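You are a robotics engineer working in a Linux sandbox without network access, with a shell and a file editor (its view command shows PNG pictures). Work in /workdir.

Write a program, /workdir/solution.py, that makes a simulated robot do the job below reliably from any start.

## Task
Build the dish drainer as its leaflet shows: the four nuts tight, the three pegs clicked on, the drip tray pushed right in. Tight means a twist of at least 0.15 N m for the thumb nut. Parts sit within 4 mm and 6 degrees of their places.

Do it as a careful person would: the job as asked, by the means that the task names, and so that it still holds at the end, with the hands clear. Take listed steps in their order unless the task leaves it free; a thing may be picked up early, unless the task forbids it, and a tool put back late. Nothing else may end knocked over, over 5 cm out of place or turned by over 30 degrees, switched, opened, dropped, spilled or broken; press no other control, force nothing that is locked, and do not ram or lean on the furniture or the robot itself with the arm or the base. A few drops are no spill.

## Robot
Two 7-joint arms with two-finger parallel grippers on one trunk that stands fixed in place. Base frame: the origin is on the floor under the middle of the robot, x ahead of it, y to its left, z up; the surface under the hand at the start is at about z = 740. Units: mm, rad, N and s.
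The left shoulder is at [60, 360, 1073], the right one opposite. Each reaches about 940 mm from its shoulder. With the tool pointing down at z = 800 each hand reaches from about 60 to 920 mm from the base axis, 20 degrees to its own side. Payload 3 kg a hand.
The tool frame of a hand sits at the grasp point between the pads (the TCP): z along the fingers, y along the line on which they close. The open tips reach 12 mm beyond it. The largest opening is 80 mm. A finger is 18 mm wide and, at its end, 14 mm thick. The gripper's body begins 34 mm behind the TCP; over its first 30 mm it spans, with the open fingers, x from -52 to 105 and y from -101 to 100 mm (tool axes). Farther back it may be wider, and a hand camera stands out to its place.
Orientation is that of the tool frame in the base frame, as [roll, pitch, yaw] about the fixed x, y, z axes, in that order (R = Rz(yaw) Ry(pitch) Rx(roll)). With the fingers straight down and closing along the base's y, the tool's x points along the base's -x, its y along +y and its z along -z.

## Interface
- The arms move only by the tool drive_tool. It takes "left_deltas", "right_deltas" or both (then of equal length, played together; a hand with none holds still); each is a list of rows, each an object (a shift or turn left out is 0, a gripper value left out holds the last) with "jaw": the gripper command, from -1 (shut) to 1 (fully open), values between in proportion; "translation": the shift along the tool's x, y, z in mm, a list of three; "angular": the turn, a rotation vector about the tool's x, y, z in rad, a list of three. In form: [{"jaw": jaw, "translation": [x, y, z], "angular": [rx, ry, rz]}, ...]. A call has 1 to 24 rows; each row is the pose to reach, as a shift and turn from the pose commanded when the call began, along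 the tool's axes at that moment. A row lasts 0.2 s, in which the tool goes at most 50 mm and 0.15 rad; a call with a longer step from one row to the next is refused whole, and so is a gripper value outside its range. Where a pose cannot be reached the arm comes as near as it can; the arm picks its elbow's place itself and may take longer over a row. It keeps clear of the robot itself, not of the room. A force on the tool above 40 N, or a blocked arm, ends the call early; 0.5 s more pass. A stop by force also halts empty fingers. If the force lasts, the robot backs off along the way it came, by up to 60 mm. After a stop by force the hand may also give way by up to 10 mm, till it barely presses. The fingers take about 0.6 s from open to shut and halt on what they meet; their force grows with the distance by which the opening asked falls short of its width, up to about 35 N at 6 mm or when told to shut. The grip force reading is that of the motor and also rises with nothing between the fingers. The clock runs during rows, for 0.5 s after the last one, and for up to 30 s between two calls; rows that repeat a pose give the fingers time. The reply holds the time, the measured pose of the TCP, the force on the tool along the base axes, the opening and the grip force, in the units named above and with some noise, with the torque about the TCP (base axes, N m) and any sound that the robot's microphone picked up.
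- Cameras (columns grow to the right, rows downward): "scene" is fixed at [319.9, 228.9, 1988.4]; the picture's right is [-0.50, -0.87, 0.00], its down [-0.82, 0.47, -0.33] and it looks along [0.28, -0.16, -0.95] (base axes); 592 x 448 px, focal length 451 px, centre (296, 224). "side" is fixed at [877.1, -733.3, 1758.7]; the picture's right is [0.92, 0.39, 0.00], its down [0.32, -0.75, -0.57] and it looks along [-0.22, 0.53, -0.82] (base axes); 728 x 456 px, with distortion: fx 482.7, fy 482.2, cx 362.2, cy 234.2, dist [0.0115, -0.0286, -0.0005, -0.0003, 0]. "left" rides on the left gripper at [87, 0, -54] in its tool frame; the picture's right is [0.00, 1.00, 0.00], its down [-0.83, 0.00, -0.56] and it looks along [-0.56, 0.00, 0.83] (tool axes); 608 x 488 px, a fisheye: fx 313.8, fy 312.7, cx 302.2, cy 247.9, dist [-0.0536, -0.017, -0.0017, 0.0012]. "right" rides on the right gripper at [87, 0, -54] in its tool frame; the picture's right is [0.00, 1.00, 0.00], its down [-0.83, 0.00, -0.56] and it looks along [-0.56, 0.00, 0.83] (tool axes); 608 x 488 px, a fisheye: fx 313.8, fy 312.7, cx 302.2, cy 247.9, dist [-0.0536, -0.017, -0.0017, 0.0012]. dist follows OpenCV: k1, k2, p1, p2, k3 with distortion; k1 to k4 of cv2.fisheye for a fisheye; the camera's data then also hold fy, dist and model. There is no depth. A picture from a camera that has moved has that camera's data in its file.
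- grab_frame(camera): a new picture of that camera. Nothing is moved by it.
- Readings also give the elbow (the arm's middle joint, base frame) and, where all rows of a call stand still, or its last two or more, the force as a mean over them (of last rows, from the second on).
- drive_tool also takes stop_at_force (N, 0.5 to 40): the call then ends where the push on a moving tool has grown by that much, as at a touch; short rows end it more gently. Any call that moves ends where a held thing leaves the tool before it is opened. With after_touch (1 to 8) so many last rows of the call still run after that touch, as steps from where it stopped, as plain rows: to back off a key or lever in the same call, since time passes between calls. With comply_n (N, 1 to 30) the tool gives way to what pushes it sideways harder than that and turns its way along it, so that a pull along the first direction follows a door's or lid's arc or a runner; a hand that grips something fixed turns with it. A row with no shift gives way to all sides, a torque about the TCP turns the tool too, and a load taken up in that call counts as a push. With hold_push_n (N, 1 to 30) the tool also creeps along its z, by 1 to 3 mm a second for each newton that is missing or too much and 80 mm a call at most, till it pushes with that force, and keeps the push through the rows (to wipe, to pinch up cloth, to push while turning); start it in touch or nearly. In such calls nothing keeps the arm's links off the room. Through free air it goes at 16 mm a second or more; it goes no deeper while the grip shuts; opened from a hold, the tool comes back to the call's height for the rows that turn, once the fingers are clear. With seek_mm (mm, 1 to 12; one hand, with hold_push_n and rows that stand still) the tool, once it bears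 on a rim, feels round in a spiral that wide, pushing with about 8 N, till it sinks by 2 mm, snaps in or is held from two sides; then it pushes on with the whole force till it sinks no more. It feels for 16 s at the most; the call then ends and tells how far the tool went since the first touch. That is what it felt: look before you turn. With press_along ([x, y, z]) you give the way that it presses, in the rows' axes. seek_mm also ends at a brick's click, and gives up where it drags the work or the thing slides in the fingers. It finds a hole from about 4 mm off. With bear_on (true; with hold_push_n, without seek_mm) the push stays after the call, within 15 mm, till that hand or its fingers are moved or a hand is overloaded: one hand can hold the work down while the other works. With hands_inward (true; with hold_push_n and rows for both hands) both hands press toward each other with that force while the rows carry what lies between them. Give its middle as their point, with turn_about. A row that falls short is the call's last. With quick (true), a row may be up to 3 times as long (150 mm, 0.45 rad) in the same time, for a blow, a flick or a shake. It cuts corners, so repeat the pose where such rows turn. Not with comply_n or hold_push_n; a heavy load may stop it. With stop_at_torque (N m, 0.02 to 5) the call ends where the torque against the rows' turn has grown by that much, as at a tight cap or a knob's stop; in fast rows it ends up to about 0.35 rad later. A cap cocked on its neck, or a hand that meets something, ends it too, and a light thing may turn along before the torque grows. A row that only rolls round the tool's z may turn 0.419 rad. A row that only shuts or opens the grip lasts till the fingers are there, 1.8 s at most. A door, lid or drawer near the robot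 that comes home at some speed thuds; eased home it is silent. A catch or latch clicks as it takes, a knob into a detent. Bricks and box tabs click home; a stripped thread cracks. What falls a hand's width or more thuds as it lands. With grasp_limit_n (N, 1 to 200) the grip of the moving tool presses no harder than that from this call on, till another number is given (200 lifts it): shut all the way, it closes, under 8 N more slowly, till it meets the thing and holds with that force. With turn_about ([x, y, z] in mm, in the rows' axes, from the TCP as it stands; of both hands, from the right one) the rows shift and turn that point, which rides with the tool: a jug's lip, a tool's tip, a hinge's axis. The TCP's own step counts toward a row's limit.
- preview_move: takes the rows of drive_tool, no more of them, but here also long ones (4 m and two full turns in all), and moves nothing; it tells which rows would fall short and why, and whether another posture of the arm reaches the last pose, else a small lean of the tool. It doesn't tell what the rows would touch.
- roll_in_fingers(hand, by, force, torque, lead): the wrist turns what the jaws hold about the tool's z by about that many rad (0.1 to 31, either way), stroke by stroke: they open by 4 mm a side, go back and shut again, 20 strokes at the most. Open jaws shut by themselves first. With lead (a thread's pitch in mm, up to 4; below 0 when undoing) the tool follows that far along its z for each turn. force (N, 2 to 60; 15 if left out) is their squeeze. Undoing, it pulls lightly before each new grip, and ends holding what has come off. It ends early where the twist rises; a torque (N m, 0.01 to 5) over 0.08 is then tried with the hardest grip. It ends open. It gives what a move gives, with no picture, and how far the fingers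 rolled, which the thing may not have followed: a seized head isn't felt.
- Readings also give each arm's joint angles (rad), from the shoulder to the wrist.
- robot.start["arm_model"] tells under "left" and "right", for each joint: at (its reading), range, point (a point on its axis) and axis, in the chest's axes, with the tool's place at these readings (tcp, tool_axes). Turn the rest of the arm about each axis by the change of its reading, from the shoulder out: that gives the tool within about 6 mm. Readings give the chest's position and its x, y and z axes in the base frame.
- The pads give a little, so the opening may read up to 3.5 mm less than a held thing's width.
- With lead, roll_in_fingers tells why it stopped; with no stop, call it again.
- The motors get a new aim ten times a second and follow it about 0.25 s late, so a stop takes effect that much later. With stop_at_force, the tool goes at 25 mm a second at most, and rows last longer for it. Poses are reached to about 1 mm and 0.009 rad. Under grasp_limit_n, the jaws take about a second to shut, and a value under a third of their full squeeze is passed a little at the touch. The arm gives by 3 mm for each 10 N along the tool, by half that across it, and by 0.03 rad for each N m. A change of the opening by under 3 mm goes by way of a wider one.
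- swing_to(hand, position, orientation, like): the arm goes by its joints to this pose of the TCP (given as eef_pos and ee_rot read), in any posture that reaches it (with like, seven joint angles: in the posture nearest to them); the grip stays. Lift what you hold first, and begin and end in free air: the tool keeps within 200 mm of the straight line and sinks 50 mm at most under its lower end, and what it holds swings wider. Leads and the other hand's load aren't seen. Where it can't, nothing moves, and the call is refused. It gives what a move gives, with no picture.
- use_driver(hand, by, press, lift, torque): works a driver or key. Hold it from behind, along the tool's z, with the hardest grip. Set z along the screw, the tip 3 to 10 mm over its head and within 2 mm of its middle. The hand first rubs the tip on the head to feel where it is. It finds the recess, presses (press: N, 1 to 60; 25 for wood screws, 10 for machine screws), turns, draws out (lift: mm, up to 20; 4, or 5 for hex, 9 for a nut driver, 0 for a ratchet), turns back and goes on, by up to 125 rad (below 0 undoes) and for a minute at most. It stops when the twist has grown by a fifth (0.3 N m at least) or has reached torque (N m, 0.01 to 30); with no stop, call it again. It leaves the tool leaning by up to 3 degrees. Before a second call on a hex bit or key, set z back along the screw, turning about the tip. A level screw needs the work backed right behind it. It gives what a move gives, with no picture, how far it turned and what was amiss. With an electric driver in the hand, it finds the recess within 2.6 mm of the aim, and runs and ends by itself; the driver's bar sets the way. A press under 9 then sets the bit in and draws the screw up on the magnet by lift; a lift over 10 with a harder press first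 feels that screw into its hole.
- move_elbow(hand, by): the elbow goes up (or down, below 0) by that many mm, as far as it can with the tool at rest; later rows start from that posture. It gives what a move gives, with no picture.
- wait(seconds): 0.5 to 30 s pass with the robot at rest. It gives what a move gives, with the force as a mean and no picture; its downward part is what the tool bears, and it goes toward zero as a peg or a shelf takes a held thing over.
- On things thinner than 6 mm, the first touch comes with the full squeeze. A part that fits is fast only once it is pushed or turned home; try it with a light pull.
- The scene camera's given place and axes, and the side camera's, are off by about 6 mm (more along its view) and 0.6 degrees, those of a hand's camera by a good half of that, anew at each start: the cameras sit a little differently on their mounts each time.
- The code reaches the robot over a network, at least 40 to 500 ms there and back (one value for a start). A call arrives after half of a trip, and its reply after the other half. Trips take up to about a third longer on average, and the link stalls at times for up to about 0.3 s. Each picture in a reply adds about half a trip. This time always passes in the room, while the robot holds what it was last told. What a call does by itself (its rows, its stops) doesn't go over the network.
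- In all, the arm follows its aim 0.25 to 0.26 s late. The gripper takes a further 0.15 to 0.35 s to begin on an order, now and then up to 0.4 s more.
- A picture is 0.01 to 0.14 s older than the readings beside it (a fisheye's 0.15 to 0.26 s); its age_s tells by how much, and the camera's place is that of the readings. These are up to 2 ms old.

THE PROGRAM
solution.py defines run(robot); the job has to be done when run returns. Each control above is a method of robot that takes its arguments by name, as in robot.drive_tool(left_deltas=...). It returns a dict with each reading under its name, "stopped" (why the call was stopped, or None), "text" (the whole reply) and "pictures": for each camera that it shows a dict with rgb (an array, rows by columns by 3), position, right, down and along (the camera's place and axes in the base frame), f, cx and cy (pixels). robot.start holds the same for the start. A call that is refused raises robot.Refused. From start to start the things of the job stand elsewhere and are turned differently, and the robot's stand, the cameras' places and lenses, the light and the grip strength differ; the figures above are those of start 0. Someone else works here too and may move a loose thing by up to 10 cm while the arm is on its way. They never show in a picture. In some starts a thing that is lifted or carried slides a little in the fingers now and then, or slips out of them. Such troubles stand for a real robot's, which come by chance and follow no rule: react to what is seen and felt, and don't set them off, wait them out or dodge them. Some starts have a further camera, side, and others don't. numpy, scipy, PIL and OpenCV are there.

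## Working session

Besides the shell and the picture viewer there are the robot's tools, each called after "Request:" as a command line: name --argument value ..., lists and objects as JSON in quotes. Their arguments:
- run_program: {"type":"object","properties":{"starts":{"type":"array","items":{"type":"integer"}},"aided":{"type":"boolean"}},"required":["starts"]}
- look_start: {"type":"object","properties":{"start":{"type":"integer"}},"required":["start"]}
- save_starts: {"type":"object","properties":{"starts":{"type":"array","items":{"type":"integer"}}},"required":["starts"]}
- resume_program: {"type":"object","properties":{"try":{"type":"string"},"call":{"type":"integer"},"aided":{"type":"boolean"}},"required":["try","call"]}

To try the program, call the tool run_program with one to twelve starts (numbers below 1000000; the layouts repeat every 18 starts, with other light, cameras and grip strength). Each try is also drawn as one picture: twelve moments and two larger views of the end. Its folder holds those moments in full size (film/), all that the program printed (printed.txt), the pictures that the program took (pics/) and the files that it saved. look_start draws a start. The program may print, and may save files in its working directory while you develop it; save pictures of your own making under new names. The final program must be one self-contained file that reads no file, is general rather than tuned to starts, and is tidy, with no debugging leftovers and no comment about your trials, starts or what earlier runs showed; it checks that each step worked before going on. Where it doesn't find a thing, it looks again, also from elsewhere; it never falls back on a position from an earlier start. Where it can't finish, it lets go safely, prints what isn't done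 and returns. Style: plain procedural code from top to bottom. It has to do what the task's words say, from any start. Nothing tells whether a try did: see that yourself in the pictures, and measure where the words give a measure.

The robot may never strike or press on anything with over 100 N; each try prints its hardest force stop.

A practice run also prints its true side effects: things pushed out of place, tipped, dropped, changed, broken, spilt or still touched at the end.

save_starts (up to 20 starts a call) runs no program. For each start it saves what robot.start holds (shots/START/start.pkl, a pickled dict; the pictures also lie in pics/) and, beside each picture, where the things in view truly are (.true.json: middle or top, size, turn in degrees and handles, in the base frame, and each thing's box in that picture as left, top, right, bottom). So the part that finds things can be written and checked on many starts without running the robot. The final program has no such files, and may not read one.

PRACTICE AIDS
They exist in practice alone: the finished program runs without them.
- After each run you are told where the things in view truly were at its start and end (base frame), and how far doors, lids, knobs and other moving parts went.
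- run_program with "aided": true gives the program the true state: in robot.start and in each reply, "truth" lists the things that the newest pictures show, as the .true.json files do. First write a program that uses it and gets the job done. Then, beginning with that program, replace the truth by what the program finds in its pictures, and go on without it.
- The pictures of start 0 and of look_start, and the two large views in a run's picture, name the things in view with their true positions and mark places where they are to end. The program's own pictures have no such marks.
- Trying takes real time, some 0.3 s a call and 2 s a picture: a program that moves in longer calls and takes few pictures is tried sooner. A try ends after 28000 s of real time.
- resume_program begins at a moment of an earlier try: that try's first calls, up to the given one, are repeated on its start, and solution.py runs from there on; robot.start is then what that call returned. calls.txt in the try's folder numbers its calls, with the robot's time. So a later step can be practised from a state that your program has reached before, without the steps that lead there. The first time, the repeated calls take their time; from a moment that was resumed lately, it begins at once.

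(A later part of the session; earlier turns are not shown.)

```bash
cd /workdir && cat src/e_find.py
```

```text
# ---------------------------------------------------------------- finding parts anywhere on the table

SLICES = {'frame': [FRAME_RIM], 'basket': [BASKET_RIM], 'tray': [12], 'cup': [15, 55, 95], 'peg': [12], 'nut': [10],
          'post': range(45, 146, 20)}
DISTANCE = {'frame': 270, 'basket': 260, 'tray': 250, 'cup': 200, 'post': 190, 'peg': 160, 'nut': 140}
LOOKOUTS = [(400, 400, 0, -15), (680, 420, -60, -10), (580, 130, 75, -12), (380, 100, -10, 0)]  # x, y, yaw, pitch
SURE = 0.58  # the share of its outline by which a part counts as seen


def blurred(image, mm):
    return cv2.GaussianBlur(np.asarray(image, np.float32), (0, 0), mm / CELL)


def area(*outlines):
    """A map of the convex hulls of these sets of points."""
    mask = np.zeros(GRID.shape[:2], np.uint8)
    for points in outlines:
        cells = np.round((points[:, :2] - GRID[0, 0]) / CELL).astype(np.int32)
        cv2.fillConvexPoly(mask, cv2.convexHull(cells[:, ::-1].copy()), 1)
    return mask > 0


def distance_from(mask):
    return np.minimum(cv2.distanceTransform((~mask).astype(np.uint8), cv2.DIST_L2, 5), 1e4) * CELL


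def footprints(things):
    return area(*[points_of([thing]) for thing in things])


def taken():
    """A map of the places where a part is known to be."""
    return footprints([thing for thing in others(S['load']) if thing['kind'] != 'holder' and not thing.get('lost')])


def from_above(pic, image, height, aside=0.0):
    """What an image shows at this height (and so far aside), as a map of the table, and how well it sees each cell."""
    out = GRID[::3, ::3] - eye(pic)[0][:2]
    across = out[..., ::-1] * [1, -1] / (np.linalg.norm(out, axis=2, keepdims=True) + 1e-6)
    points = np.dstack([GRID[::3, ::3] + aside * across, np.full(out.shape[:2], height)])
    coarse = np.dstack([project(pic, points), np.sum((points - eye(pic)[0]) ** 2, 2)]).astype(np.float32)
    fine = cv2.warpAffine(coarse, np.eye(2, 3) * 3, GRID.shape[1::-1], borderMode=cv2.BORDER_REPLICATE)
    return sample(image, fine[..., :2]), (sample(pic['free'], fine[..., :2]) > 250) * np.minimum(1e5 / fine[..., 2], 1.5)


def upright_edges(pic):
    """An image of the edges that point at the spot under the camera."""
    out = np.dstack(np.indices(pic['free'].shape)[::-1]) - project(pic, eye(pic)[0] - [0, 0, 100])
    out /= np.linalg.norm(out, axis=2, keepdims=True) + 1e-6
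    down, right = np.gradient(cv2.GaussianBlur(pic['any'], (0, 0), 0.7), axis=(0, 1))
    across = np.linalg.norm(right * out[..., 1:] - down * out[..., :1], axis=2)
    along = np.linalg.norm(right * out[..., :1] + down * out[..., 1:], axis=2)
    return cv2.dilate(np.clip((across - 3 * along) / 0.025, 0, 1).astype(np.float32), np.ones((3, 3)))


def evidence(pic, kind):
    """A map of how much a picture speaks for such a part, and the weight of each cell."""
    heights = S['table'] + BOARD / 2 + np.array(SLICES[kind])
    if kind == 'post':
        image = upright_edges(pic)
        shown, weight = np.moveaxis([[from_above(pic, image, z, aside) for z in heights] for aside in (-7.2, 7.2)], 2, 0)
        return ((shown * weight).sum(1) / (weight.sum(1) + 1e-6)).min(0) - 0.3, weight.mean((0, 1))
    shown, weight = np.moveaxis([from_above(pic, pic[COLOUR[kind][0]], z) for z in heights], 1, 0)
    if kind == 'tray':
        shown = np.clip(shown - S['neutral'][pic['hand']], -0.02, 0.12)
    if kind in ('cup', 'peg'):
        shown = np.log(np.clip(shown, 0.02, 0.2) / 0.02)
    return shown.mean(0), weight.min(0)


def likeness(pics, kind):
    """For each cell of the map, how much it looks like the place of such a part, and at which yaw."""
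    shown, weight = np.moveaxis([evidence(pic, kind) for pic in pics], 1, 0)
    image = np.float32((shown * weight).sum(0) / (weight.sum(0) + (1 if kind == 'post' else 0.01)))
    if kind in ('post', 'cup'):
        return image if kind == 'post' else blurred(image, 25), np.zeros(image.shape)
    size = int(np.abs(cloud(kind)[:, :2]).max() / CELL * 1.2) + 16
    scores, yaws = [], np.arange(0, 360, 4 if SYMMETRY[kind] == 1 else 360)
    for yaw in yaws:
        shape = np.zeros((2 * size + 1,) * 2, np.uint8)
        for piece in SHAPES[kind]:
            if piece[:, 2].min() <= SLICES[kind][0] <= piece[:, 2].max():
                corners = (apply(turn(z=yaw), piece)[:, 1::-1] / CELL + size) * 16
                cv2.fillConvexPoly(shape, cv2.convexHull(corners.astype(np.int32)), 1, cv2.LINE_8, 4)
        kernel = blurred(shape, 2.5) - blurred(shape, 10)
        scores.append(cv2.filter2D(image, -1, kernel / np.abs(kernel).sum()))
    return np.max(scores, 0), yaws[np.argmax(scores, 0)]


def candidates(pics, kind, region):
    """The places in the region that look like such a part and hold no known thing, the likeliest first."""
    score, yaw = likeness(pics, kind)
    feet = np.min([np.linalg.norm(GRID - shoulder(hand)[:2], axis=2) for hand in SIDE], 0) < ARM_FOOT + 70
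    score = np.where(region & ~feet, score, -np.inf)
    while score.max() > -np.inf:
        score[distance_from(taken()) < 8] = -np.inf
        cell = np.unravel_index(score.argmax(), score.shape)
        yield shift(*GRID[cell], ground(GRID[cell])) @ turn(z=yaw[cell])
        score[np.linalg.norm(GRID - GRID[cell], axis=2) < (22 if kind in ('post', 'peg', 'nut') else 50)] = -np.inf


def rests(kind, guess):
    """Ways in which a part may rest about where the guess has it, in groups, the likeliest first."""
    centre = apply(guess, MIDDLE[kind])
    upright = shift(*centre[:2], max(ground(centre), points_of([{'kind': kind, 'pose': guess}])[:, 2].min()))
    yield [guess]
    if SYMMETRY[kind] == 1:
        yield [guess @ turn(z=180)]
        return
    yield [upright @ turn(z=yaw) for yaw in range(0, 360 // SYMMETRY[kind], 30)]
    half = MIDDLE[kind][2]
    for tilt, height in [(90, np.abs(cloud(kind)[:, 0]).max())] + [(30, 13), (180, half)] * (kind == 'nut'):
        yield [raised(upright, height) @ turn(z=yaw) @ turn(y=tilt) @ shift(z=-half) for yaw in range(0, 360, 30 if tilt < 180 else 360)]


def pose_near(pics, kind, guess, enough=0.85):
    """The pose near the guess that fits the pictures best, and the share of its outline that they show."""
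    best, doubt = (0.0, guess), 0.28 if kind == 'post' else 0.04  # any two long edges look like a lying post
    for group in rests(kind, guess):
        for T in group:
            T = fit(pics, kind, fit(pics, kind, T, (0, 1, 2), (12, 7)), ANY_WAY, (8, 5, 3, 2, 2))
            best = max(best, (agreement(pics, kind, T) - doubt * (lean(T) > 45), T), key=lambda item: item[0])
        if best[0] > enough:
            break
    share, T = best
    if kind == 'post' and lean(T) < 6 and abs(T[2, 3] - S['table'] - BOARD) < 8:
        T = fit(pics, kind, placed(T, [*spot(T)[:2], S['table'] + BOARD]), (0, 1, 3, 4, 5))
    if kind in ('nut', 'peg') and lean(T) < 6:
        T = fit(pics, kind, shift(*spot(T)), (0, 1, 2))
        for level in S['table'], S['table'] + BOARD:
            if abs(T[2, 3] - level) < 3:
                T = fit(pics, kind, placed(T, [*spot(T)[:2], level]), (0, 1))
    return T, share


def stands_free(thing):
    """Whether a part rests on the table or on a board, and in no known thing's place."""
    height = points_of([thing])[:, 2].min() - S['table']
    return -6 < height < BOARD + 6 and not taken()[area(middle(thing)[None])].any()


def showing(pics, point):
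    """The nearest of the pictures that show a point."""
    near = sorted((pic for pic in pics if shows(pic, point)), key=lambda pic: np.linalg.norm(eye(pic)[0] - point))
    return [pic for pic in near[:5] if np.linalg.norm(eye(pic)[0] - point) < 520]


def search(kind, number, pics, region):
    """Finds so many more parts of a kind in a region, with a closer look where the pictures leave a doubt."""
    found, visited = [], []
    for _ in range(4):
        doubts = []
        for guess in candidates(pics, kind, region):
            thing = {'kind': kind, 'pose': guess}
            near = unhidden(showing(pics, middle(thing)), thing)
            rays = np.array([unit(eye(pic)[0] - middle(thing)) for pic in near]).reshape(-1, 3)
            if (rays @ rays.T).min(initial=1) < (0.97 if any(apart(guess, T)[0] < 30 for T in visited) else 0.88):
                thing['pose'], share = pose_near(near, kind, guess, 0.7)
                if share > (0.8 if doubts else SURE) and stands_free(thing):
                    S['things'].append(thing)
                    found.append(thing)
                    if len(found) == number:
                        return found
                    continue
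            if all(apart(guess, other)[0] > 30 for other in visited):
                doubts.append(guess)
            if len(doubts) == 2:
                break
        visited += doubts[:1]
        if doubts:
            pics += views(apply(doubts[0], MIDDLE[kind]), 260, pitches=(0, 12))
    raise Trouble('a %s is nowhere to be seen' % kind)


def look_round():
    """Pictures of the whole table, from both hands."""
    pics = []
    for hand, side in SIDE.items():
        for x, y, yaw, pitch in LOOKOUTS:
            T = pointing(side * yaw, pitch)
            travel(hand, placed(T, [x, side * y, 1080] - apply(T, CAMERA)), 80)
            pics.append(picture(hand))
    return pics


def calibrate(pics):
    """Finds the frame, and from it how the hand cameras really sit on their mounts."""
    thick = [k for k, piece in enumerate(SHAPES['frame']) if len(piece) > 16 or piece[:, 2].min() > FRAME_RIM - 3]
    T = next(candidates(pics, 'frame', np.ones(GRID.shape[:2], bool)))
    T = fit(showing(pics, spot(T)), 'frame', T, ON_TABLE, (12, 8), thick)
    for hand in ('left', 'right'):
        pics += views(apply(T, [20, 0, 40]), DISTANCE['frame'], pitches=(25, 0, -25), hand=hand)
    near = [pic for pic in pics if shows(pic, apply(T, MIDDLE['frame']))]
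    T = fit(near, 'frame', T, LEVEL, (12, 8, 6), thick, tuple(SIDE))
    T = fit(near, 'frame', T, LEVEL, (4, 3, 2, 2), None, tuple(SIDE))
    for hand in SIDE:
        if sum(agreement([pic], 'frame', T) > 0.8 for pic in near if pic['hand'] == hand) < 3:
            raise Trouble('the frame is not seen well enough')
    S.update(calibrated=True, table=T[2, 3], frame={'kind': 'frame', 'pose': T})
    S['things'].append(S['frame'])


def map_table(pics):
    """Maps the boards on which the parts are laid out, the table between them, and the free room over it."""
    S['neutral'] = {hand: np.median(np.concatenate([pic['blue'][pic['free'] > 0] for pic in pics if pic['hand'] == hand]))
                    for hand in SIDE}
    shown, weight = np.moveaxis([from_above(pic, np.float32(pic['blue'] < S['neutral'][pic['hand']] - 0.22), S['table'] + BOARD)
                                 for pic in pics], 1, 0)
    tan = np.uint8((shown * weight).sum(0) > 0.45 * weight.sum(0))
    count, labels = cv2.connectedComponents(cv2.morphologyEx(tan, cv2.MORPH_OPEN, np.ones((7, 7), np.uint8)))
    boards = [cv2.boxPoints(cv2.minAreaRect(np.float32(GRID[labels == k])))
              for k in range(1, count) if (labels == k).sum() * CELL ** 2 > 150 ** 2]
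    table = area(np.vstack(boards + [points_of([S['frame']])[:, :2]] * (len(boards) < 2)))
    room = (distance_from(table) < 45) | footprints([S['frame']])
    S['off_boards'] = distance_from(area(*boards)) - distance_from(~area(*boards))
    S['off_table'] = distance_from(table) - distance_from(~table)
    S['off_room'] = distance_from(np.maximum.accumulate(room[::-1])[::-1])


def survey():
    """Finds every part, keeping high up until the tall ones are known."""
    S.update(things=[], floor=S['table'] + 210, calibrated=False, mount={hand: np.zeros(6) for hand in SIDE},
             off_boards=np.full(GRID.shape[:2], 99.0), off_room=np.zeros(GRID.shape[:2]))
    start = S['robot'].start
    S['camera'] = {hand: inv(tool(hand, start)) @ camera_pose(start['pictures'][hand]) for hand in SIDE}
    pics = look_round()
    calibrate(pics)
    map_table(pics)
    for kind in ('basket', 'tray', 'cup', 'post', 'peg', 'nut'):
        search(kind, NUMBER[kind], pics, S['off_table'] < 200)
    S['things'] += [{'kind': 'holder', 'pose': post['pose']} for post in loose('post')]
    S['floor'] = S['table']


def on_table(T):
    """The pose of a flat part, without the small errors that lift or tilt it."""
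    return shift(*spot(T)[:2], S['table']) @ turn(z=heading(T))


def loose(*kinds):
    return [thing for thing in S['things'] if thing['kind'] in kinds and 'seat' not in thing]


def mounted(*kinds):
    return [thing for thing in S['things'] if 'seat' in thing and (thing['kind'] in kinds or not kinds)]


def find_again(thing):
    """Searches for a part that is not where it was: first round that place, then all over the table."""
    last = middle(thing)
    thing['lost'], S['floor'] = True, S['table'] + 210
    try:
        pics = views(np.append(last[:2], S['table'] + 20), 300, pitches=(0, 0, 0))
        try:
            found = search(thing['kind'], 1, pics, np.linalg.norm(GRID - last[:2], axis=2) < 220)
        except Trouble:
            found = search(thing['kind'], 1, pics + look_round(), S['off_table'] < 200)
        thing['pose'] = found[0]['pose']
        thing['lost'] = False
        S['things'] = others(*found)
    finally:
        S['floor'] = S['table']


def locate(thing):
    """Looks closely at a part from two sides and notes its pose.  Gives the pictures."""
    for _ in range(3):
        if thing.get('lost'):
            find_again(thing)
        pics = unhidden(views(middle(thing), DISTANCE[thing['kind']], thing), thing)
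        T, share = pose_near(pics, thing['kind'], thing['pose'])
        if share > SURE:
            thing['pose'] = T
            return pics
        thing['lost'] = True
    raise Trouble('the %s is not seen well enough' % thing['kind'])


def follow_drainer(pics):
    """Corrects the pose of the frame and of all that is on it.  Tells whether the pictures show it there."""
    top = (mounted('basket') or [S['frame']])[0]
    pics = unhidden(pics, top)
    T = fit(pics, top['kind'], top['pose'], ON_TABLE, (5, 3, 2, 2), stiffness=0.5)
    if agreement(pics, top['kind'], T, least=400) < SURE:
        return False
    change = T @ inv(top['pose'])
    for thing in [S['frame']] + mounted():
        thing['pose'] = change @ thing['pose']
    return True


def locate_drainer():
    """Looks at the frame with all that is on it, and searches for it if it has been moved."""
    frame = S['frame']
    for _ in range(3):
        pics = views(apply(frame['pose'], [20, 0, 110 if mounted('basket') else 40]), DISTANCE['frame'], frame)
        seen, before = follow_drainer(pics), frame['pose']
        for thing in [frame] + mounted():
            thing['lost'] = not seen
        if seen:
            return pics
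        if S['load']:
            break
        find_again(frame)
        frame['pose'] = on_table(frame['pose'])
        for thing in mounted():
            thing.update(pose=frame['pose'] @ inv(before) @ thing['pose'], lost=False)
    raise Trouble('the frame is not seen well enough')
```

```bash
cd /workdir && cut -c1-230 runs/026_start1/dev.log | awk 'NR>0' | grep -v "located\|found" | head -150
```

```text
   0.0 #0  == survey
  74.1 #35  calibrated [550.7   4.2 740.1] y-12.9 t[0. 0.] {'right': array([-0.7,  1.9, -2.6, -1. ,  2. ,  3.5]), 'left': array([ -0.6,  -2.5,  -5.3, -10.4,   0.4,  -3.6])}
  95.8 #40  == place_frame
  95.8 #40  site [570.   14.  740.1] y-81.0 t[0. 0.] []
 147.1 #53  closed right frame cost 0.2 pitch 12 w 3.7 path 0
 151.4 #55  regard [ 0.2 -1.3  1.3] r[-18.6   0.4   0. ] 0.96 ERR [-0.2 -0.2  0.2] y0 tilt 19
 178.7 #65  == fit_tray
 200.2 #74  closed left tray cost 1.0 pitch 0 w 2.8 path 0
 203.0 #76  regard [0.1 0.4 1.4] r[ 0.7 -2.7  0.3] 0.78 ERR [-2.5  0.6 -0.4] y0 tilt 1
 218.4 #82  lowered [ 0.4 -0.4 -0.6] y0.1 t[-0.4 -0.2] [-0.3  0.6 -0.2] True
 228.6 #88  drainer [-0.2 -0.4  0. ] y-0.0 t[0. 0.] 2
 239.1 #91  PRINT Setback: the tray is no longer where it was seen.
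 239.1 #91  RECOVER
 250.0 #97  drainer [0.1 0.5 0. ] y-0.1 t[0. 0.] 2
 260.6 #102  closed right tray cost 0.0 pitch 0 w 2.7 path 0
 302.1 #118  pushed True left [0.  0.6 0. ] y0.0 t[0. 0.]
 311.4 #122  drainer [-0.2 -0.2  0. ] y0.1 t[0. 0.] 2
 311.4 #122  on seat tray [1.5 1.3 0. ] y-1.3 t[0. 0.] ERR [ 0.7 -0.6  0.1] y-1 tilt 0
 311.4 #122  == mount cup
 338.5 #132  closed right cup cost 1.1 pitch 19 w 56.1 path 0
 342.6 #134  regard [ 0.3  0.5 -0.6] r[-0.2  0.3  0.1] 0.96 ERR [-1.   0.1  0.2] y-0 tilt 0
 346.3 #136  regard [ 0.  -0.1  0.1] r[-0.2 -0.1  0. ] 0.89 ERR [-0.9  0.9 -0. ] y0 tilt 0
 346.3 #136  drainer [-0.   0.4  0. ] y-0.0 t[0. 0.] 1
 355.1 #139  lowered [-0.8  0.2  0.9] y-0.2 t[0.  0.1] [-0.4 -0.2  0.3] True
 366.3 #145  drainer [ 0.3 -0.4  0. ] y-0.0 t[0. 0.] 2
 366.3 #145  on seat cup [-0.3  0.5  0.7] y-0.2 t[0. 0.] ERR [-0.8  0.9  0.3] y-0 tilt 0
 366.3 #145  == mount post
 386.6 #153  closed right post cost 1.1 pitch 0 w 11.9 path 3
 390.3 #155  regard [-0.   0.5  0. ] r[-0.  -0.1  0.1] 0.92 ERR [-0.5  1.9 -0.1] y0 tilt 0
 393.8 #157  regard [ 0.1 -0.1  0.1] r[-0.  0.  0.] 0.98 ERR [-0.2  1.1  0.2] y0 tilt 0
 393.8 #157  drainer [ 0.3 -0.2  0. ] y-0.0 t[0. 0.] 1
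 405.1 #163  lowered [ 0.1 -0.2  0. ] y0.1 t[0.1 0.1] [ 0.9  0.7 -0.3] True
 415.9 #169  drainer [-0.   0.1  0. ] y0.0 t[0. 0.] 2
 415.9 #169  on seat post [ 0.5 -0.   1.1] y-179.9 t[0. 0.] ERR [-0.4 -0.   1.7] y0 tilt 0
 415.9 #169  == mount post
 437.6 #178  closed right post cost 0.1 pitch 0 w 11.8 path 1
 441.2 #180  regard [-0.4  0.4 -0.7] r[0.3 0.9 0. ] 0.91 ERR [-0.7  0.4  0.4] y0 tilt 0
 446.4 #182  regard [-0.1 -0.1  0.1] r[-0.2 -1.1 -0.1] 0.92 ERR [-0.2  1.1  0.7] y0 tilt 1
 446.4 #182  drainer [ 0.2 -1.2  0. ] y0.2 t[0. 0.] 1
 448.1 #184  regard [ 0. -0.  0.] r[-0.  -0.  -0.1] 0.94 ERR [-0.7  1.2  0.6] y0 tilt 0
 448.1 #184  drainer [-0.3  0.9 -0. ] y-0.2 t[0. 0.] 1
 454.7 #186  lowered [-0.1 -0.2  0.6] y-0.0 t[-0.2  0.1] [-0.9 -0.1 -0.7] True
 464.7 #192  drainer [-0.1  0.4  0. ] y-0.0 t[0. 0.] 2
 464.7 #192  on seat post [ 0.2 -0.1  0.9] y179.2 t[0. 0.] ERR [-0.5  0.8  1.5] y-1 tilt 0
 464.7 #192  == mount post
 485.3 #203  closed right post cost 1.0 pitch 0 w 11.7 path 1
 488.9 #205  regard [-0.1  0.4 -0.2] r[ 0.  -0.1  0.1] 0.86 ERR [-0.7  1.5  0.7] y0 tilt 0
 494.9 #207  regard [ 0. -0. -0.] r[ 0.   0.1 -0.1] 0.96 ERR [1.  0.4 0.3] y0 tilt 0
 494.9 #207  drainer [ 0.8 -1.4 -0. ] y-0.6 t[0. 0.] 1
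 506.4 #213  lowered [ 0.6 -0.4  0.2] y-0.0 t[0.1 0.1] [-1.1  1.3  0.1] True
 517.3 #219  drainer [-0.8  1.2  0. ] y0.5 t[0. 0.] 2
 517.3 #219  on seat post [ 0.1 -0.4  1. ] y91.4 t[0. 0.] ERR [-0.8 -0.1  1.6] y2 tilt 0
 517.3 #219  == mount post
 537.2 #227  closed right post cost 1.1 pitch 0 w 11.7 path 0
 540.9 #229  regard [-0.1  0.4 -0.3] r[ 0.2  0.4 -0. ] 0.98 ERR [-0.4  0.6  0.9] y-0 tilt 0
 549.2 #232  regard [-0.3  0.1 -0.3] r[-0.1 -0.6  0.1] 0.96 ERR [-0.6 -0.1  0.9] y0 tilt 1
 549.2 #232  drainer [0.2 0.1 0. ] y-0.0 t[0. 0.] 1
 550.9 #234  regard [-0. -0.  0.] r[-0.  -0.2  0. ] 0.91 ERR [-0.5 -0.7  0.5] y-0 tilt 1
 550.9 #234  drainer [ 0.5 -0.2  0. ] y0.0 t[0. 0.] 1
 558.9 #237  lowered [-0.2  0.3  0.5] y0.1 t[-0.5 -0.1] [ 1.  -0.4 -0.2] True
 579.5 #245  drainer [-0.7  0.3  0. ] y-0.1 t[0. 0.] 2
 579.5 #245  on seat post [-0.4  0.1 -0.3] y-90.9 t[0. 0.] ERR [-0.2  0.7 -0.7] y-2 tilt 0
 579.5 #245  == mount basket
 601.6 #255  closed left basket cost 0.3 pitch 8 w 3.0 path 0
 604.4 #257  regard [ 0.2  0.9 -0.5] r[-0.  -0.1 -0.1] 0.94 ERR [-1.5  0.8  0.2] y0 tilt 0
 617.2 #260  regard [ 0.   0.1 -0. ] r[ 0.2 -0.1  0. ] 0.91 ERR [-1.   1.5 -0.4] y0 tilt 1
 617.2 #260  drainer [-0.3 -0.2 -0. ] y0.1 t[0. 0.] 1
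 626.7 #266  lowered [ 0.9 -0.3  0.1] y-0.2 t[-0.1 -0.2] [-0.4  0.4 -3.4] True
 626.7 #267  regard [ 0. -0. -0.] r[ 0. -0. -0.] 0.92 ERR [-0.9  1.4 -0.9] y0 tilt 0
 639.1 #273  drainer [ 1.  -1.4  0. ] y-0.1 t[0. 0.] 2
 639.1 #273  on seat basket [ 0.   0.  -0.1] y-0.0 t[0. 0.] ERR [-0.8  0.2  0.4] y0 tilt 0
 639.1 #273  == fit_nut
 687.6 #290  closed left nut cost 2.7 pitch 0 w 24.9 path 0
 690.4 #292  regard [0.3 0.6 0.4] r[-0.1  0.  -0. ] 0.97 ERR [-0.4 -0.3 -0.6] y5 tilt 1
 699.4 #293  ! drive_tool  ['left hand out of reach, approached as far as the arm can: row 6 (row 6: the arm would meet the other arm; short by 40.0 mm and 0.0 rad)'] [ 331.  -299.6  960.9] [0.1 0.2 0.4]
 699.4 #293  PRINT Setback: the left hand did not get to its place.
 699.4 #293  RECOVER
 708.7 #298    lowered [-0.4 -0.3 -0.5] y-0.2 t[-0.   0.1] [0.2 0.4 1.2] True
 733.4 #307  FIND AGAIN nut
 793.1 #331  closed right nut cost 4.0 pitch 30 w 25.0 path 3
 795.9 #333  regard [-0.3  0.4 -1. ] r[ 0.   1.1 -0. ] 1.00 ERR [0.5 0.8 0.1] y5 tilt 0
 804.6 #335  regard [-0. -0. -0.] r[ 0.  0. -0.] 0.47 ERR [-0.4  0.9  0.8] y5 tilt 1
 804.6 #335  drainer [ 0.3  0.2 -0. ] y-0.1 t[0. 0.] 1
 809.5 #337  lowered [-0.7 -0.4  6.9] y0.1 t[-0.2  0. ] [ 0.7 -0.2  0.1] True
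 820.3 #343  drainer [-0.6  0.7 -0. ] y0.3 t[0. 0.] 2
 820.3 #343  on seat nut [0.5 0.4 5.4] y-149.7 t[0.2 0. ] ERR [-0.3  0.7 -0.2] y6 tilt 0
 828.8 #348  closed right nut cost 1.0 pitch 0 w 25.1 path 0
 898.9 #365  roll stopped 38.0 [ 509.4 -138.8  940.2] [0.  0.4 0.2] [0.0, 0.02, 0.01]
 906.2 #374  tight True turned 38.4 twist 0.27 [ 509.7 -138.9  940.1] [-1.3 -0.6  1.8]
 909.7 #376  == fit_nut
 931.4 #386  closed right nut cost 2.0 pitch 0 w 25.2 path 1
 934.2 #388  regard [-0.1  0.3 -0.1] r[-0. -0.  0.] 0.81 ERR [-0.6  1.4 -0.4] y1 tilt 0
 940.1 #390  regard [ 0.3  0.2 -0.3] r[ 2.7 -1.1  0. ] 0.74 ERR [-0.8  0.4  0.5] y1 tilt 0
 940.1 #390  drainer [ 0.  -0.9  0. ] y-0.2 t[0. 0.] 1
 941.8 #392  regard [ 0.4  0.2 -0.2] r[-0.6  1.6  0. ] 0.86 ERR [-0.2  0.3  0.5] y1 tilt 3
 941.8 #392  drainer [-0.   0.5  0. ] y0.0 t[0. 0.] 1
 943.3 #394  regard [ 1.9  0.3 -1.7] r[ 0.6 -0.2  0.1] 0.70 ERR [ 0.5 -1.2  2.4] y1 tilt 2
 943.3 #394  drainer [-0.4 -0.5  0. ] y-0.0 t[0. 0.] 1
 952.1 #400  lowered [ 0.4 -0.1 13.7] y0.1 t[0. 0.] [-0.2  0.3  0.4] True
 966.6 #401  ! drive_tool stopped in row 2 (right hand): it sank and bears again, or is held from two sides; the commanded pose is now the measured one [] [ 675.  -113.8  946.6] [-0.51  0.25  4.61]
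 966.6 #402  regard [ 0.1 -0.2  0.2] r[ 0.  0. -0.] 0.12 ERR [ 1.  -1.3  2.8] y1 tilt 1
1027.4 #418  roll stopped 34.5 [ 674.7 -113.4  940.4] [0.  1.3 1.1] [0.01, 0.01, 0.01]
1047.8 #440  tight False turned 35.7 twist 0.21 [ 674.8 -113.3  940.1] [ 0.8 -0.7  0.1]
1048.7 #441  roll stopped 0.1 [ 674.7 -113.3  940.1] [0.4 0.6 0.4] [-0.05, -0.03, 0.05]
1051.4 #444  tight True turned 0.2 twist 0.29 [ 674.5 -113.3  940.1] [-1.1 -0.5 -0.5]
1054.7 #446  == fit_nut
1085.9 #456  closed right nut cost 2.0 pitch 0 w 25.0 path 1
1088.7 #458  regard [-0.3  0.3 -0.4] r[-0.1 -0.  -0. ] 0.98 ERR [-0.7 -0.  -0.4] y5 tilt 0
1098.3 #460  regard [-0.   0.1 -0.1] r[-0.  0. -0.] 0.67 ERR [-0.8 -0.1 -0.1] y5 tilt 0
1098.3 #460  drainer [ 1.5 -0.1  0. ] y0.1 t[0. 0.] 1
1107.6 #466  lowered [-0.4  0.2  6.3] y-0.3 t[ 0.3 -0.1] [0.7 0.4 0. ] True
1166.6 #481  roll stopped 35.1 [464.7 137.2 939. ] [ 1.  -1.  -0.8] [0.02, 0.0, 0.02]
1179.2 #497  tight True turned 36.0 twist 0.26 [465.2 137.2 938.8] [4.  0.6 0.3]
1182.6 #499  == fit_nut
1227.0 #514  closed right nut cost 6.0 pitch 0 w 25.0 path 0
1229.7 #516  regard [-0.2  0.3 -0.3] r[-0.1 -0.  -0. ] 0.98 ERR [-0.1 -0.4 -0.1] y3 tilt 0
1242.2 #519  regard [-0.   0.1 -0.1] r[-0.  0. -0.] 1.00 ERR [-0.3  0.5 -0.1] y3 tilt 0
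1242.2 #519  drainer [-1.5  0.2 -0. ] y-0.0 t[0. 0.] 1
1251.1 #525  lowered [0.4 0.5 6.4] y-0.1 t[-0.2 -0.2] [ 1.5  0.9 -0.1] True
1315.7 #542  roll stopped 35.6 [631.2 165.1 938.9] [-0.6  0.7  0.5] [-0.06, -0.03, 0.01]
1326.0 #555  tight True turned 36.2 twist 0.27 [631.5 164.8 938.9] [3.6 1.6 0.1]
1329.6 #557  == mount peg
1356.1 #567  closed right peg cost 0.1 pitch 0 w 12.4 path 2
1358.9 #569  regard [-0.1  0.4 -0.1] r[-0. -0.  0.] 0.97 ERR [0.7 1.1 0.5] y-5 tilt 0
1365.6 #571  regard [0.1 0.  0. ] r[0.  0.1 0. ] 0.97 ERR [ 0.4  1.4 -0.1] y-6 tilt 0
1365.6 #571  drainer [0.2 0.3 0. ] y-0.0 t[0. 0.] 1
1374.9 #577  lowered [-0.4  0.   4.4] y-0.1 t[0.2 0.3] [ 1.8  0.8 -3.6] True
1377.7 #578  ! drive_tool  ['heard: snap'] [478.  -78.3 968.8] [-0.9  -1.3   5.24]
1377.7 #578  clicked True [-0.3 -0.3 -0. ] y-0.1 t[0.2 0.3] [-0.9  -1.3   5.24]
1381.6 #580  == mount peg
1406.1 #589  closed right peg cost 0.1 pitch 0 w 12.8 path 0
1408.8 #591  regard [0.2 0.4 0.2] r[-0.2  0.1 -0. ] 0.88 ERR [-0.1  1.1 -0.6] y2 tilt 0
1416.6 #593  regard [ 2.1  0.  -1.4] r[ 0.  -0.6 -0. ] 0.99 ERR [-1.1  0.8  1. ] y1 tilt 0
1416.6 #593  drainer [ 0.5 -0.4  0. ] y-0.2 t[0. 0.] 1
1426.0 #599  lowered [-0.1  0.2  5.8] y-0.1 t[-0.4  0.2] [ 0.   0.5 -2.4] True
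1428.9 #600  ! drive_tool  ['heard: snap'] [455.8  69.3 969.1] [-2.29 -1.88  6.78]
1428.9 #600  clicked True [-0.2  0.3  0.9] y-0.1 t[-0.1 -0.1] [-2.29 -1.88  6.78]
1432.9 #602  == mount peg
1457.9 #614  closed right peg cost 0.2 pitch 0 w 12.6 path 0
1460.7 #616  regard [ 0.   0.5 -0.6] r[ 0.2 -0.1  0. ] 1.00 ERR [0.4 0.4 0.1] y-2 tilt 0
1468.2 #618  regard [ 0.1 -0.   0.1] r[-0.1  0.1  0. ] 0.97 ERR [-0.1  1.1  0. ] y-2 tilt 0
1468.2 #618  drainer [-0.5  0.6  0. ] y0.3 t[0. 0.] 1
1477.5 #624  lowered [-0.3 -0.   4.8] y-0.4 t[-0.3  0.1] [ 1.  -0.5 -2.3] True
1480.4 #625  ! drive_tool  ['heard: snap'] [466.3  -4.2 969.5] [-1.92 -1.82  5.57]
1480.4 #625  clicked True [-0.2 -0.   0.2] y-0.3 t[-0.3  0. ] [-1.92 -1.82  5.57]
1484.4 #627  == fit_tray
1494.9 #631  drainer [-0.1  0.   0. ] y0.0 t[0. 0.] 2
1494.9 #631  on seat tray [-0.9  3.3  0. ] y-0.2 t[0. 0.] ERR [2.4 1.1 0.1] y0 tilt 0
1494.9 #631  == inspect
1507.9 #635  drainer [ 0.5 -0.7  0. ] y-0.1 t[0. 0.] 2
```

```bash
cd /workdir && tail -22 runs/026_start1/dev.log | cut -c1-200; for s in 12 3 6; do echo "=== $s"; grep -n "!\|PRINT\|site\|RECOVER\|FIND\|set aside\|closed.*nut" runs/026_start$s/dev.log | cut -c1-260; done
```

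```text
1480.4 #625  clicked True [-0.2 -0.   0.2] y-0.3 t[-0.3  0. ] [-1.92 -1.82  5.57]
1484.4 #627  == fit_tray
1494.9 #631  drainer [-0.1  0.   0. ] y0.0 t[0. 0.] 2
1494.9 #631  on seat tray [-0.9  3.3  0. ] y-0.2 t[0. 0.] ERR [2.4 1.1 0.1] y0 tilt 0
1494.9 #631  == inspect
1507.9 #635  drainer [ 0.5 -0.7  0. ] y-0.1 t[0. 0.] 2
1507.9 #635  on seat cup [-0.5  1.5  1.3] y-0.1 t[0. 0.] ERR [-0.5  0.3  0.9] y0 tilt 0
1516.2 #639  drainer [-0.3  0.1  0. ] y0.1 t[0. 0.] 2
1516.2 #639  on seat peg [ 0.3  0.4 -0.3] y65.0 t[ 0.  -0.1] ERR [ 0.  -0.2  0. ] y7 tilt 0
1523.7 #643  drainer [ 0.1 -0.   0. ] y-0.0 t[0. 0.] 2
1523.7 #643  on seat peg [0.2 0.2 0.6] y137.9 t[-0.3 -0.1] ERR [-0.1 -0.2  0.9] y-3 tilt 0
1530.8 #647  drainer [-0.  0.  0.] y0.1 t[0. 0.] 2
1530.8 #647  on seat peg [0.1 0.3 0.3] y123.3 t[ 0.1 -0.3] ERR [-0.1 -0.3  0.6] y2 tilt 0
1538.6 #651  drainer [-0.3  0.   0. ] y0.0 t[0. 0.] 2
1538.6 #651  on seat nut [ 1.  -0.8  0.5] y-16.5 t[0. 0.] ERR [-0.5  0.6  0.9] y-6 tilt 0
1549.8 #656  drainer [-0.3 -0.3  0. ] y-0.1 t[0. 0.] 2
1549.8 #656  on seat nut [-0.4  0.5 -0.9] y-0.5 t[0. 0.] ERR [-0.8  0.6 -0.4] y2 tilt 0
1557.0 #660  drainer [ 0.2 -0.2 -0. ] y-0.0 t[0. 0.] 2
1557.0 #660  on seat nut [ 0.2  1.4 -0.8] y-10.8 t[0. 0.] ERR [-0.7  0.7 -0.4] y-5 tilt 0
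1565.2 #664  drainer [0.  0.2 0. ] y0.0 t[0. 0.] 2
1565.2 #664  on seat nut [-0.5  0.8 -0.5] y-8.3 t[0. 0.] ERR [-0.3  0.8 -0. ] y7 tilt 0
1565.2 #664  == park
=== 12
10: 105.0 #40  site [570.  -42.  739.9] y-90.0 t[0. 0.] []
17: 177.6 #68  PRINT Setback: the tray is no longer where it was seen.
18: 177.6 #68  RECOVER
19: 192.9 #75  FIND AGAIN tray
88: 746.3 #301  closed right nut cost 4.0 pitch 30 w 25.1 path 0
97: 798.5 #325  closed right nut cost 1.0 pitch 0 w 25.0 path 0
102: 925.1 #372  closed left nut cost 2.6 pitch 0 w 24.7 path 1
104: 932.4 #375  ! drive_tool  ['left hand out of reach, approached as far as the arm can: row 5 (row 5: the arm would meet the other arm; short by 17.0 mm and 0.0 rad)'] [ 338.6 -291.4  957.3] [ 0.2 -0.3 -0.6]
105: 932.4 #375  PRINT Setback: the left hand did not get to its place.
106: 932.4 #375  RECOVER
109: 995.3 #399  closed left nut cost 2.6 pitch 0 w 25.3 path 1
111:1002.9 #402  ! drive_tool  ['left hand out of reach, approached as far as the arm can: row 5 (row 5: the arm would meet the other arm; short by 12.0 mm and 0.0 rad)'] [ 338.4 -291.   962.1] [-0.7  0.4  0.1]
112:1002.9 #402  PRINT Setback: the left hand did not get to its place.
113:1002.9 #402  RECOVER
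116:1066.4 #426  closed left nut cost 2.6 pitch 0 w 25.3 path 1
118:1074.5 #429  ! drive_tool  ['left hand out of reach, approached as far as the arm can: row 5 (row 5: the arm would meet the other arm; short by 13.0 mm and 0.0 rad)'] [ 339.5 -292.3  961.6] [0.2 0.3 0.4]
119:1074.5 #429  PRINT Setback: the left hand did not get to its place.
120:1074.5 #429  RECOVER
123:1147.0 #458  closed left nut cost 2.7 pitch 0 w 25.0 path 1
125:1155.5 #461  ! drive_tool  ['left hand out of reach, approached as far as the arm can: row 5 (row 5: the arm would meet the other arm; short by 9.0 mm and 0.0 rad)'] [ 334.2 -293.8  962. ] [ 0.1 -0.1  0.3]
126:1155.5 #461  PRINT Setback: the left hand did not get to its place.
127:1155.5 #461  RECOVER
130:1228.3 #488  closed left nut cost 2.7 pitch 0 w 25.0 path 1
132:1236.8 #491  ! drive_tool  ['left hand out of reach, approached as far as the arm can: row 5 (row 5: the arm would meet the other arm; short by 8.0 mm and 0.0 rad)'] [ 335.  -295.8  964.4] [-0.5  0.2  0. ]
133:1236.8 #491  PRINT Setback: the left hand did not get to its place.
134:1236.8 #491  PRINT Not done: peg, peg, peg, nut, nut, nut
135:1236.8 #491  RECOVER
=== 3
10:  96.5 #40  site [570.    0.  739.8] y-72.0 t[0. 0.] []
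22: 215.6 #86  PRINT Setback: the tray does not lie before the frame.
23: 215.6 #86  RECOVER
30: 256.8 #111  PRINT Setback: the tray does not lie before the frame.
31: 256.8 #111  RECOVER
38: 315.8 #139  PRINT Setback: the tray does not lie before the frame.
39: 315.8 #139  RECOVER
109: 836.1 #349  closed left nut cost 2.7 pitch 0 w 25.1 path 0
111: 845.3 #352  ! drive_tool  ['left hand out of reach, approached as far as the arm can: row 6 (row 6: the arm would meet the other arm; short by 25.0 mm and 0.0 rad)'] [ 319.8 -302.   973.7] [0.  0.9 0.6]
112: 845.3 #352  PRINT Setback: the left hand did not get to its place.
113: 845.3 #352  RECOVER
116: 904.8 #375  ! drive_tool  ['left hand out of reach, approached as far as the arm can: row 6 (row 6: the arm would meet the other arm; short by 8.0 mm and 0.0 rad)'] [ 335.8 -267.8  977.9] [ 0.2  0.7 -0.4]
117: 904.8 #375  PRINT Setback: the left hand did not get to its place.
118: 904.8 #375  RECOVER
119: 905.8 #376    ! drive_tool  ['left hand out of reach, approached as far as the arm can: row 2 (row 2: the arm would meet the other arm; short by 5.0 mm and 0.0 rad)'] [ 335.9 -267.5  978.1] [-0.9 -0.1 -0.3]
120: 907.1 #377  ! drive_tool  ['left hand out of reach, approached as far as the arm can: row 1 (row 1: the arm would meet the other arm; short by 11.0 mm and 0.0 rad)'] [ 335.9 -267.5  978.1] [ 0.1 -0.4  0.8]
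121: 907.1 #377  PRINT Setback: the left hand did not get to its place.
122: 907.1 #377  RECOVER
123: 908.1 #378    ! drive_tool  ['left hand out of reach, approached as far as the arm can: row 2 (row 2: the arm would meet the other arm; short by 6.0 mm and 0.0 rad)'] [ 335.9 -267.5  978.1] [-0.3 -0.3  0. ]
124: 909.6 #379  ! drive_tool  ['left hand out of reach, approached as far as the arm can: row 1 (row 1: the arm would meet the other arm; short by 10.0 mm and 0.0 rad)'] [ 335.9 -267.4  978.1] [0.5 0.7 0.1]
125: 909.6 #379  PRINT Setback: the left hand did not get to its place.
126: 909.6 #379  RECOVER
127: 910.6 #380    ! drive_tool  ['left hand out of reach, approached as far as the arm can: row 2 (row 2: the arm would meet the other arm; short by 6.0 mm and 0.0 rad)'] [ 335.9 -267.4  978.1] [-0.5 -0.8 -0.7]
128: 912.0 #381  ! drive_tool  ['left hand out of reach, approached as far as the arm can: row 1 (row 1: the arm would meet the other arm; short by 11.0 mm and 0.0 rad)'] [ 335.9 -267.5  978.1] [-0.3  0.9  0.4]
129: 912.0 #381  PRINT Setback: the left hand did not get to its place.
130: 912.0 #381  PRINT Not done: peg, peg, peg, nut, nut, nut, nut
131: 912.0 #381  RECOVER
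132: 913.0 #382    ! drive_tool  ['left hand out of reach, approached as far as the arm can: row 2 (row 2: the arm would meet the other arm; short by 6.0 mm and 0.0 rad)'] [ 335.9 -267.5  978.1] [-0.4  0.   1.3]
133: 914.1 #383  ! drive_tool  ['left hand out of reach, approached as far as the arm can: row 1 (row 1: the arm would meet the other arm; short by 10.0 mm and 0.0 rad)'] [ 335.9 -267.4  978.1] [-0.1 -0.2  0.8]
134: 914.1 #383  PRINT Setback: the left hand did not get to its place.
=== 6
10: 126.9 #46  site [570.  56. 740.] y-90.0 t[0. 0.] ['peg']
11: 126.9 #46  set aside peg
25: 313.5 #119  FIND AGAIN tray
92: 853.0 #333  PRINT Setback: the fingers met something on their way to the nut.
93: 853.0 #333  RECOVER
95: 911.5 #351  closed left nut cost 3.9 pitch 0 w 24.8 path 0
97: 919.6 #354  ! drive_tool  ['left hand out of reach, approached as far as the arm can: row 5 (row 5: the arm would meet the other arm; short by 8.0 mm and 0.0 rad)'] [ 337.9 -312.1  956.9] [-0.5 -0.2 -0.3]
98: 919.6 #354  PRINT Setback: the left hand did not get to its place.
99: 919.6 #354  RECOVER
102: 995.3 #383  closed left nut cost 3.7 pitch 0 w 24.8 path 0
104:1005.1 #386  ! drive_tool  ['left hand out of reach, approached as far as the arm can: row 6 (row 6: the arm would meet the other arm; short by 29.0 mm and 0.052 rad)'] [ 340.7 -309.5  958.5] [ 0.4  0.  -0.5]
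105:1005.1 #386  PRINT Setback: the left hand did not get to its place.
106:1005.1 #386  RECOVER
109:1070.2 #409  ! drive_tool  ['left hand out of reach, approached as far as the arm can: row 6 (row 6: the arm would meet the other arm; short by 9.0 mm and 0.0 rad)'] [ 338.8 -289.1  956.3] [0.2 0.2 1.1]
110:1070.2 #409  PRINT Setback: the left hand did not get to its place.
111:1070.2 #409  RECOVER
112:1071.3 #410    ! drive_tool  ['left hand out of reach, approached as far as the arm can: row 2 (row 2: the arm would meet the other arm; short by 5.0 mm and 0.0 rad)'] [ 338.7 -288.8  956.2] [ 1.2  0.7 -0.6]
114:1117.1 #424  closed left nut cost 3.8 pitch 0 w 25.1 path 0
116:1126.0 #427  ! drive_tool  ['left hand out of reach, approached as far as the arm can: row 5 (row 5: the arm would meet the other arm; short by 6.0 mm and 0.0 rad)'] [ 341.  -314.1  957.9] [0.7 0.4 0.1]
117:1127.0 #428  PRINT Setback: the left hand did not get to its place.
118:1127.0 #428  PRINT Not done: peg, peg, peg, nut, nut, nut, nut
119:1127.0 #428  RECOVER
```

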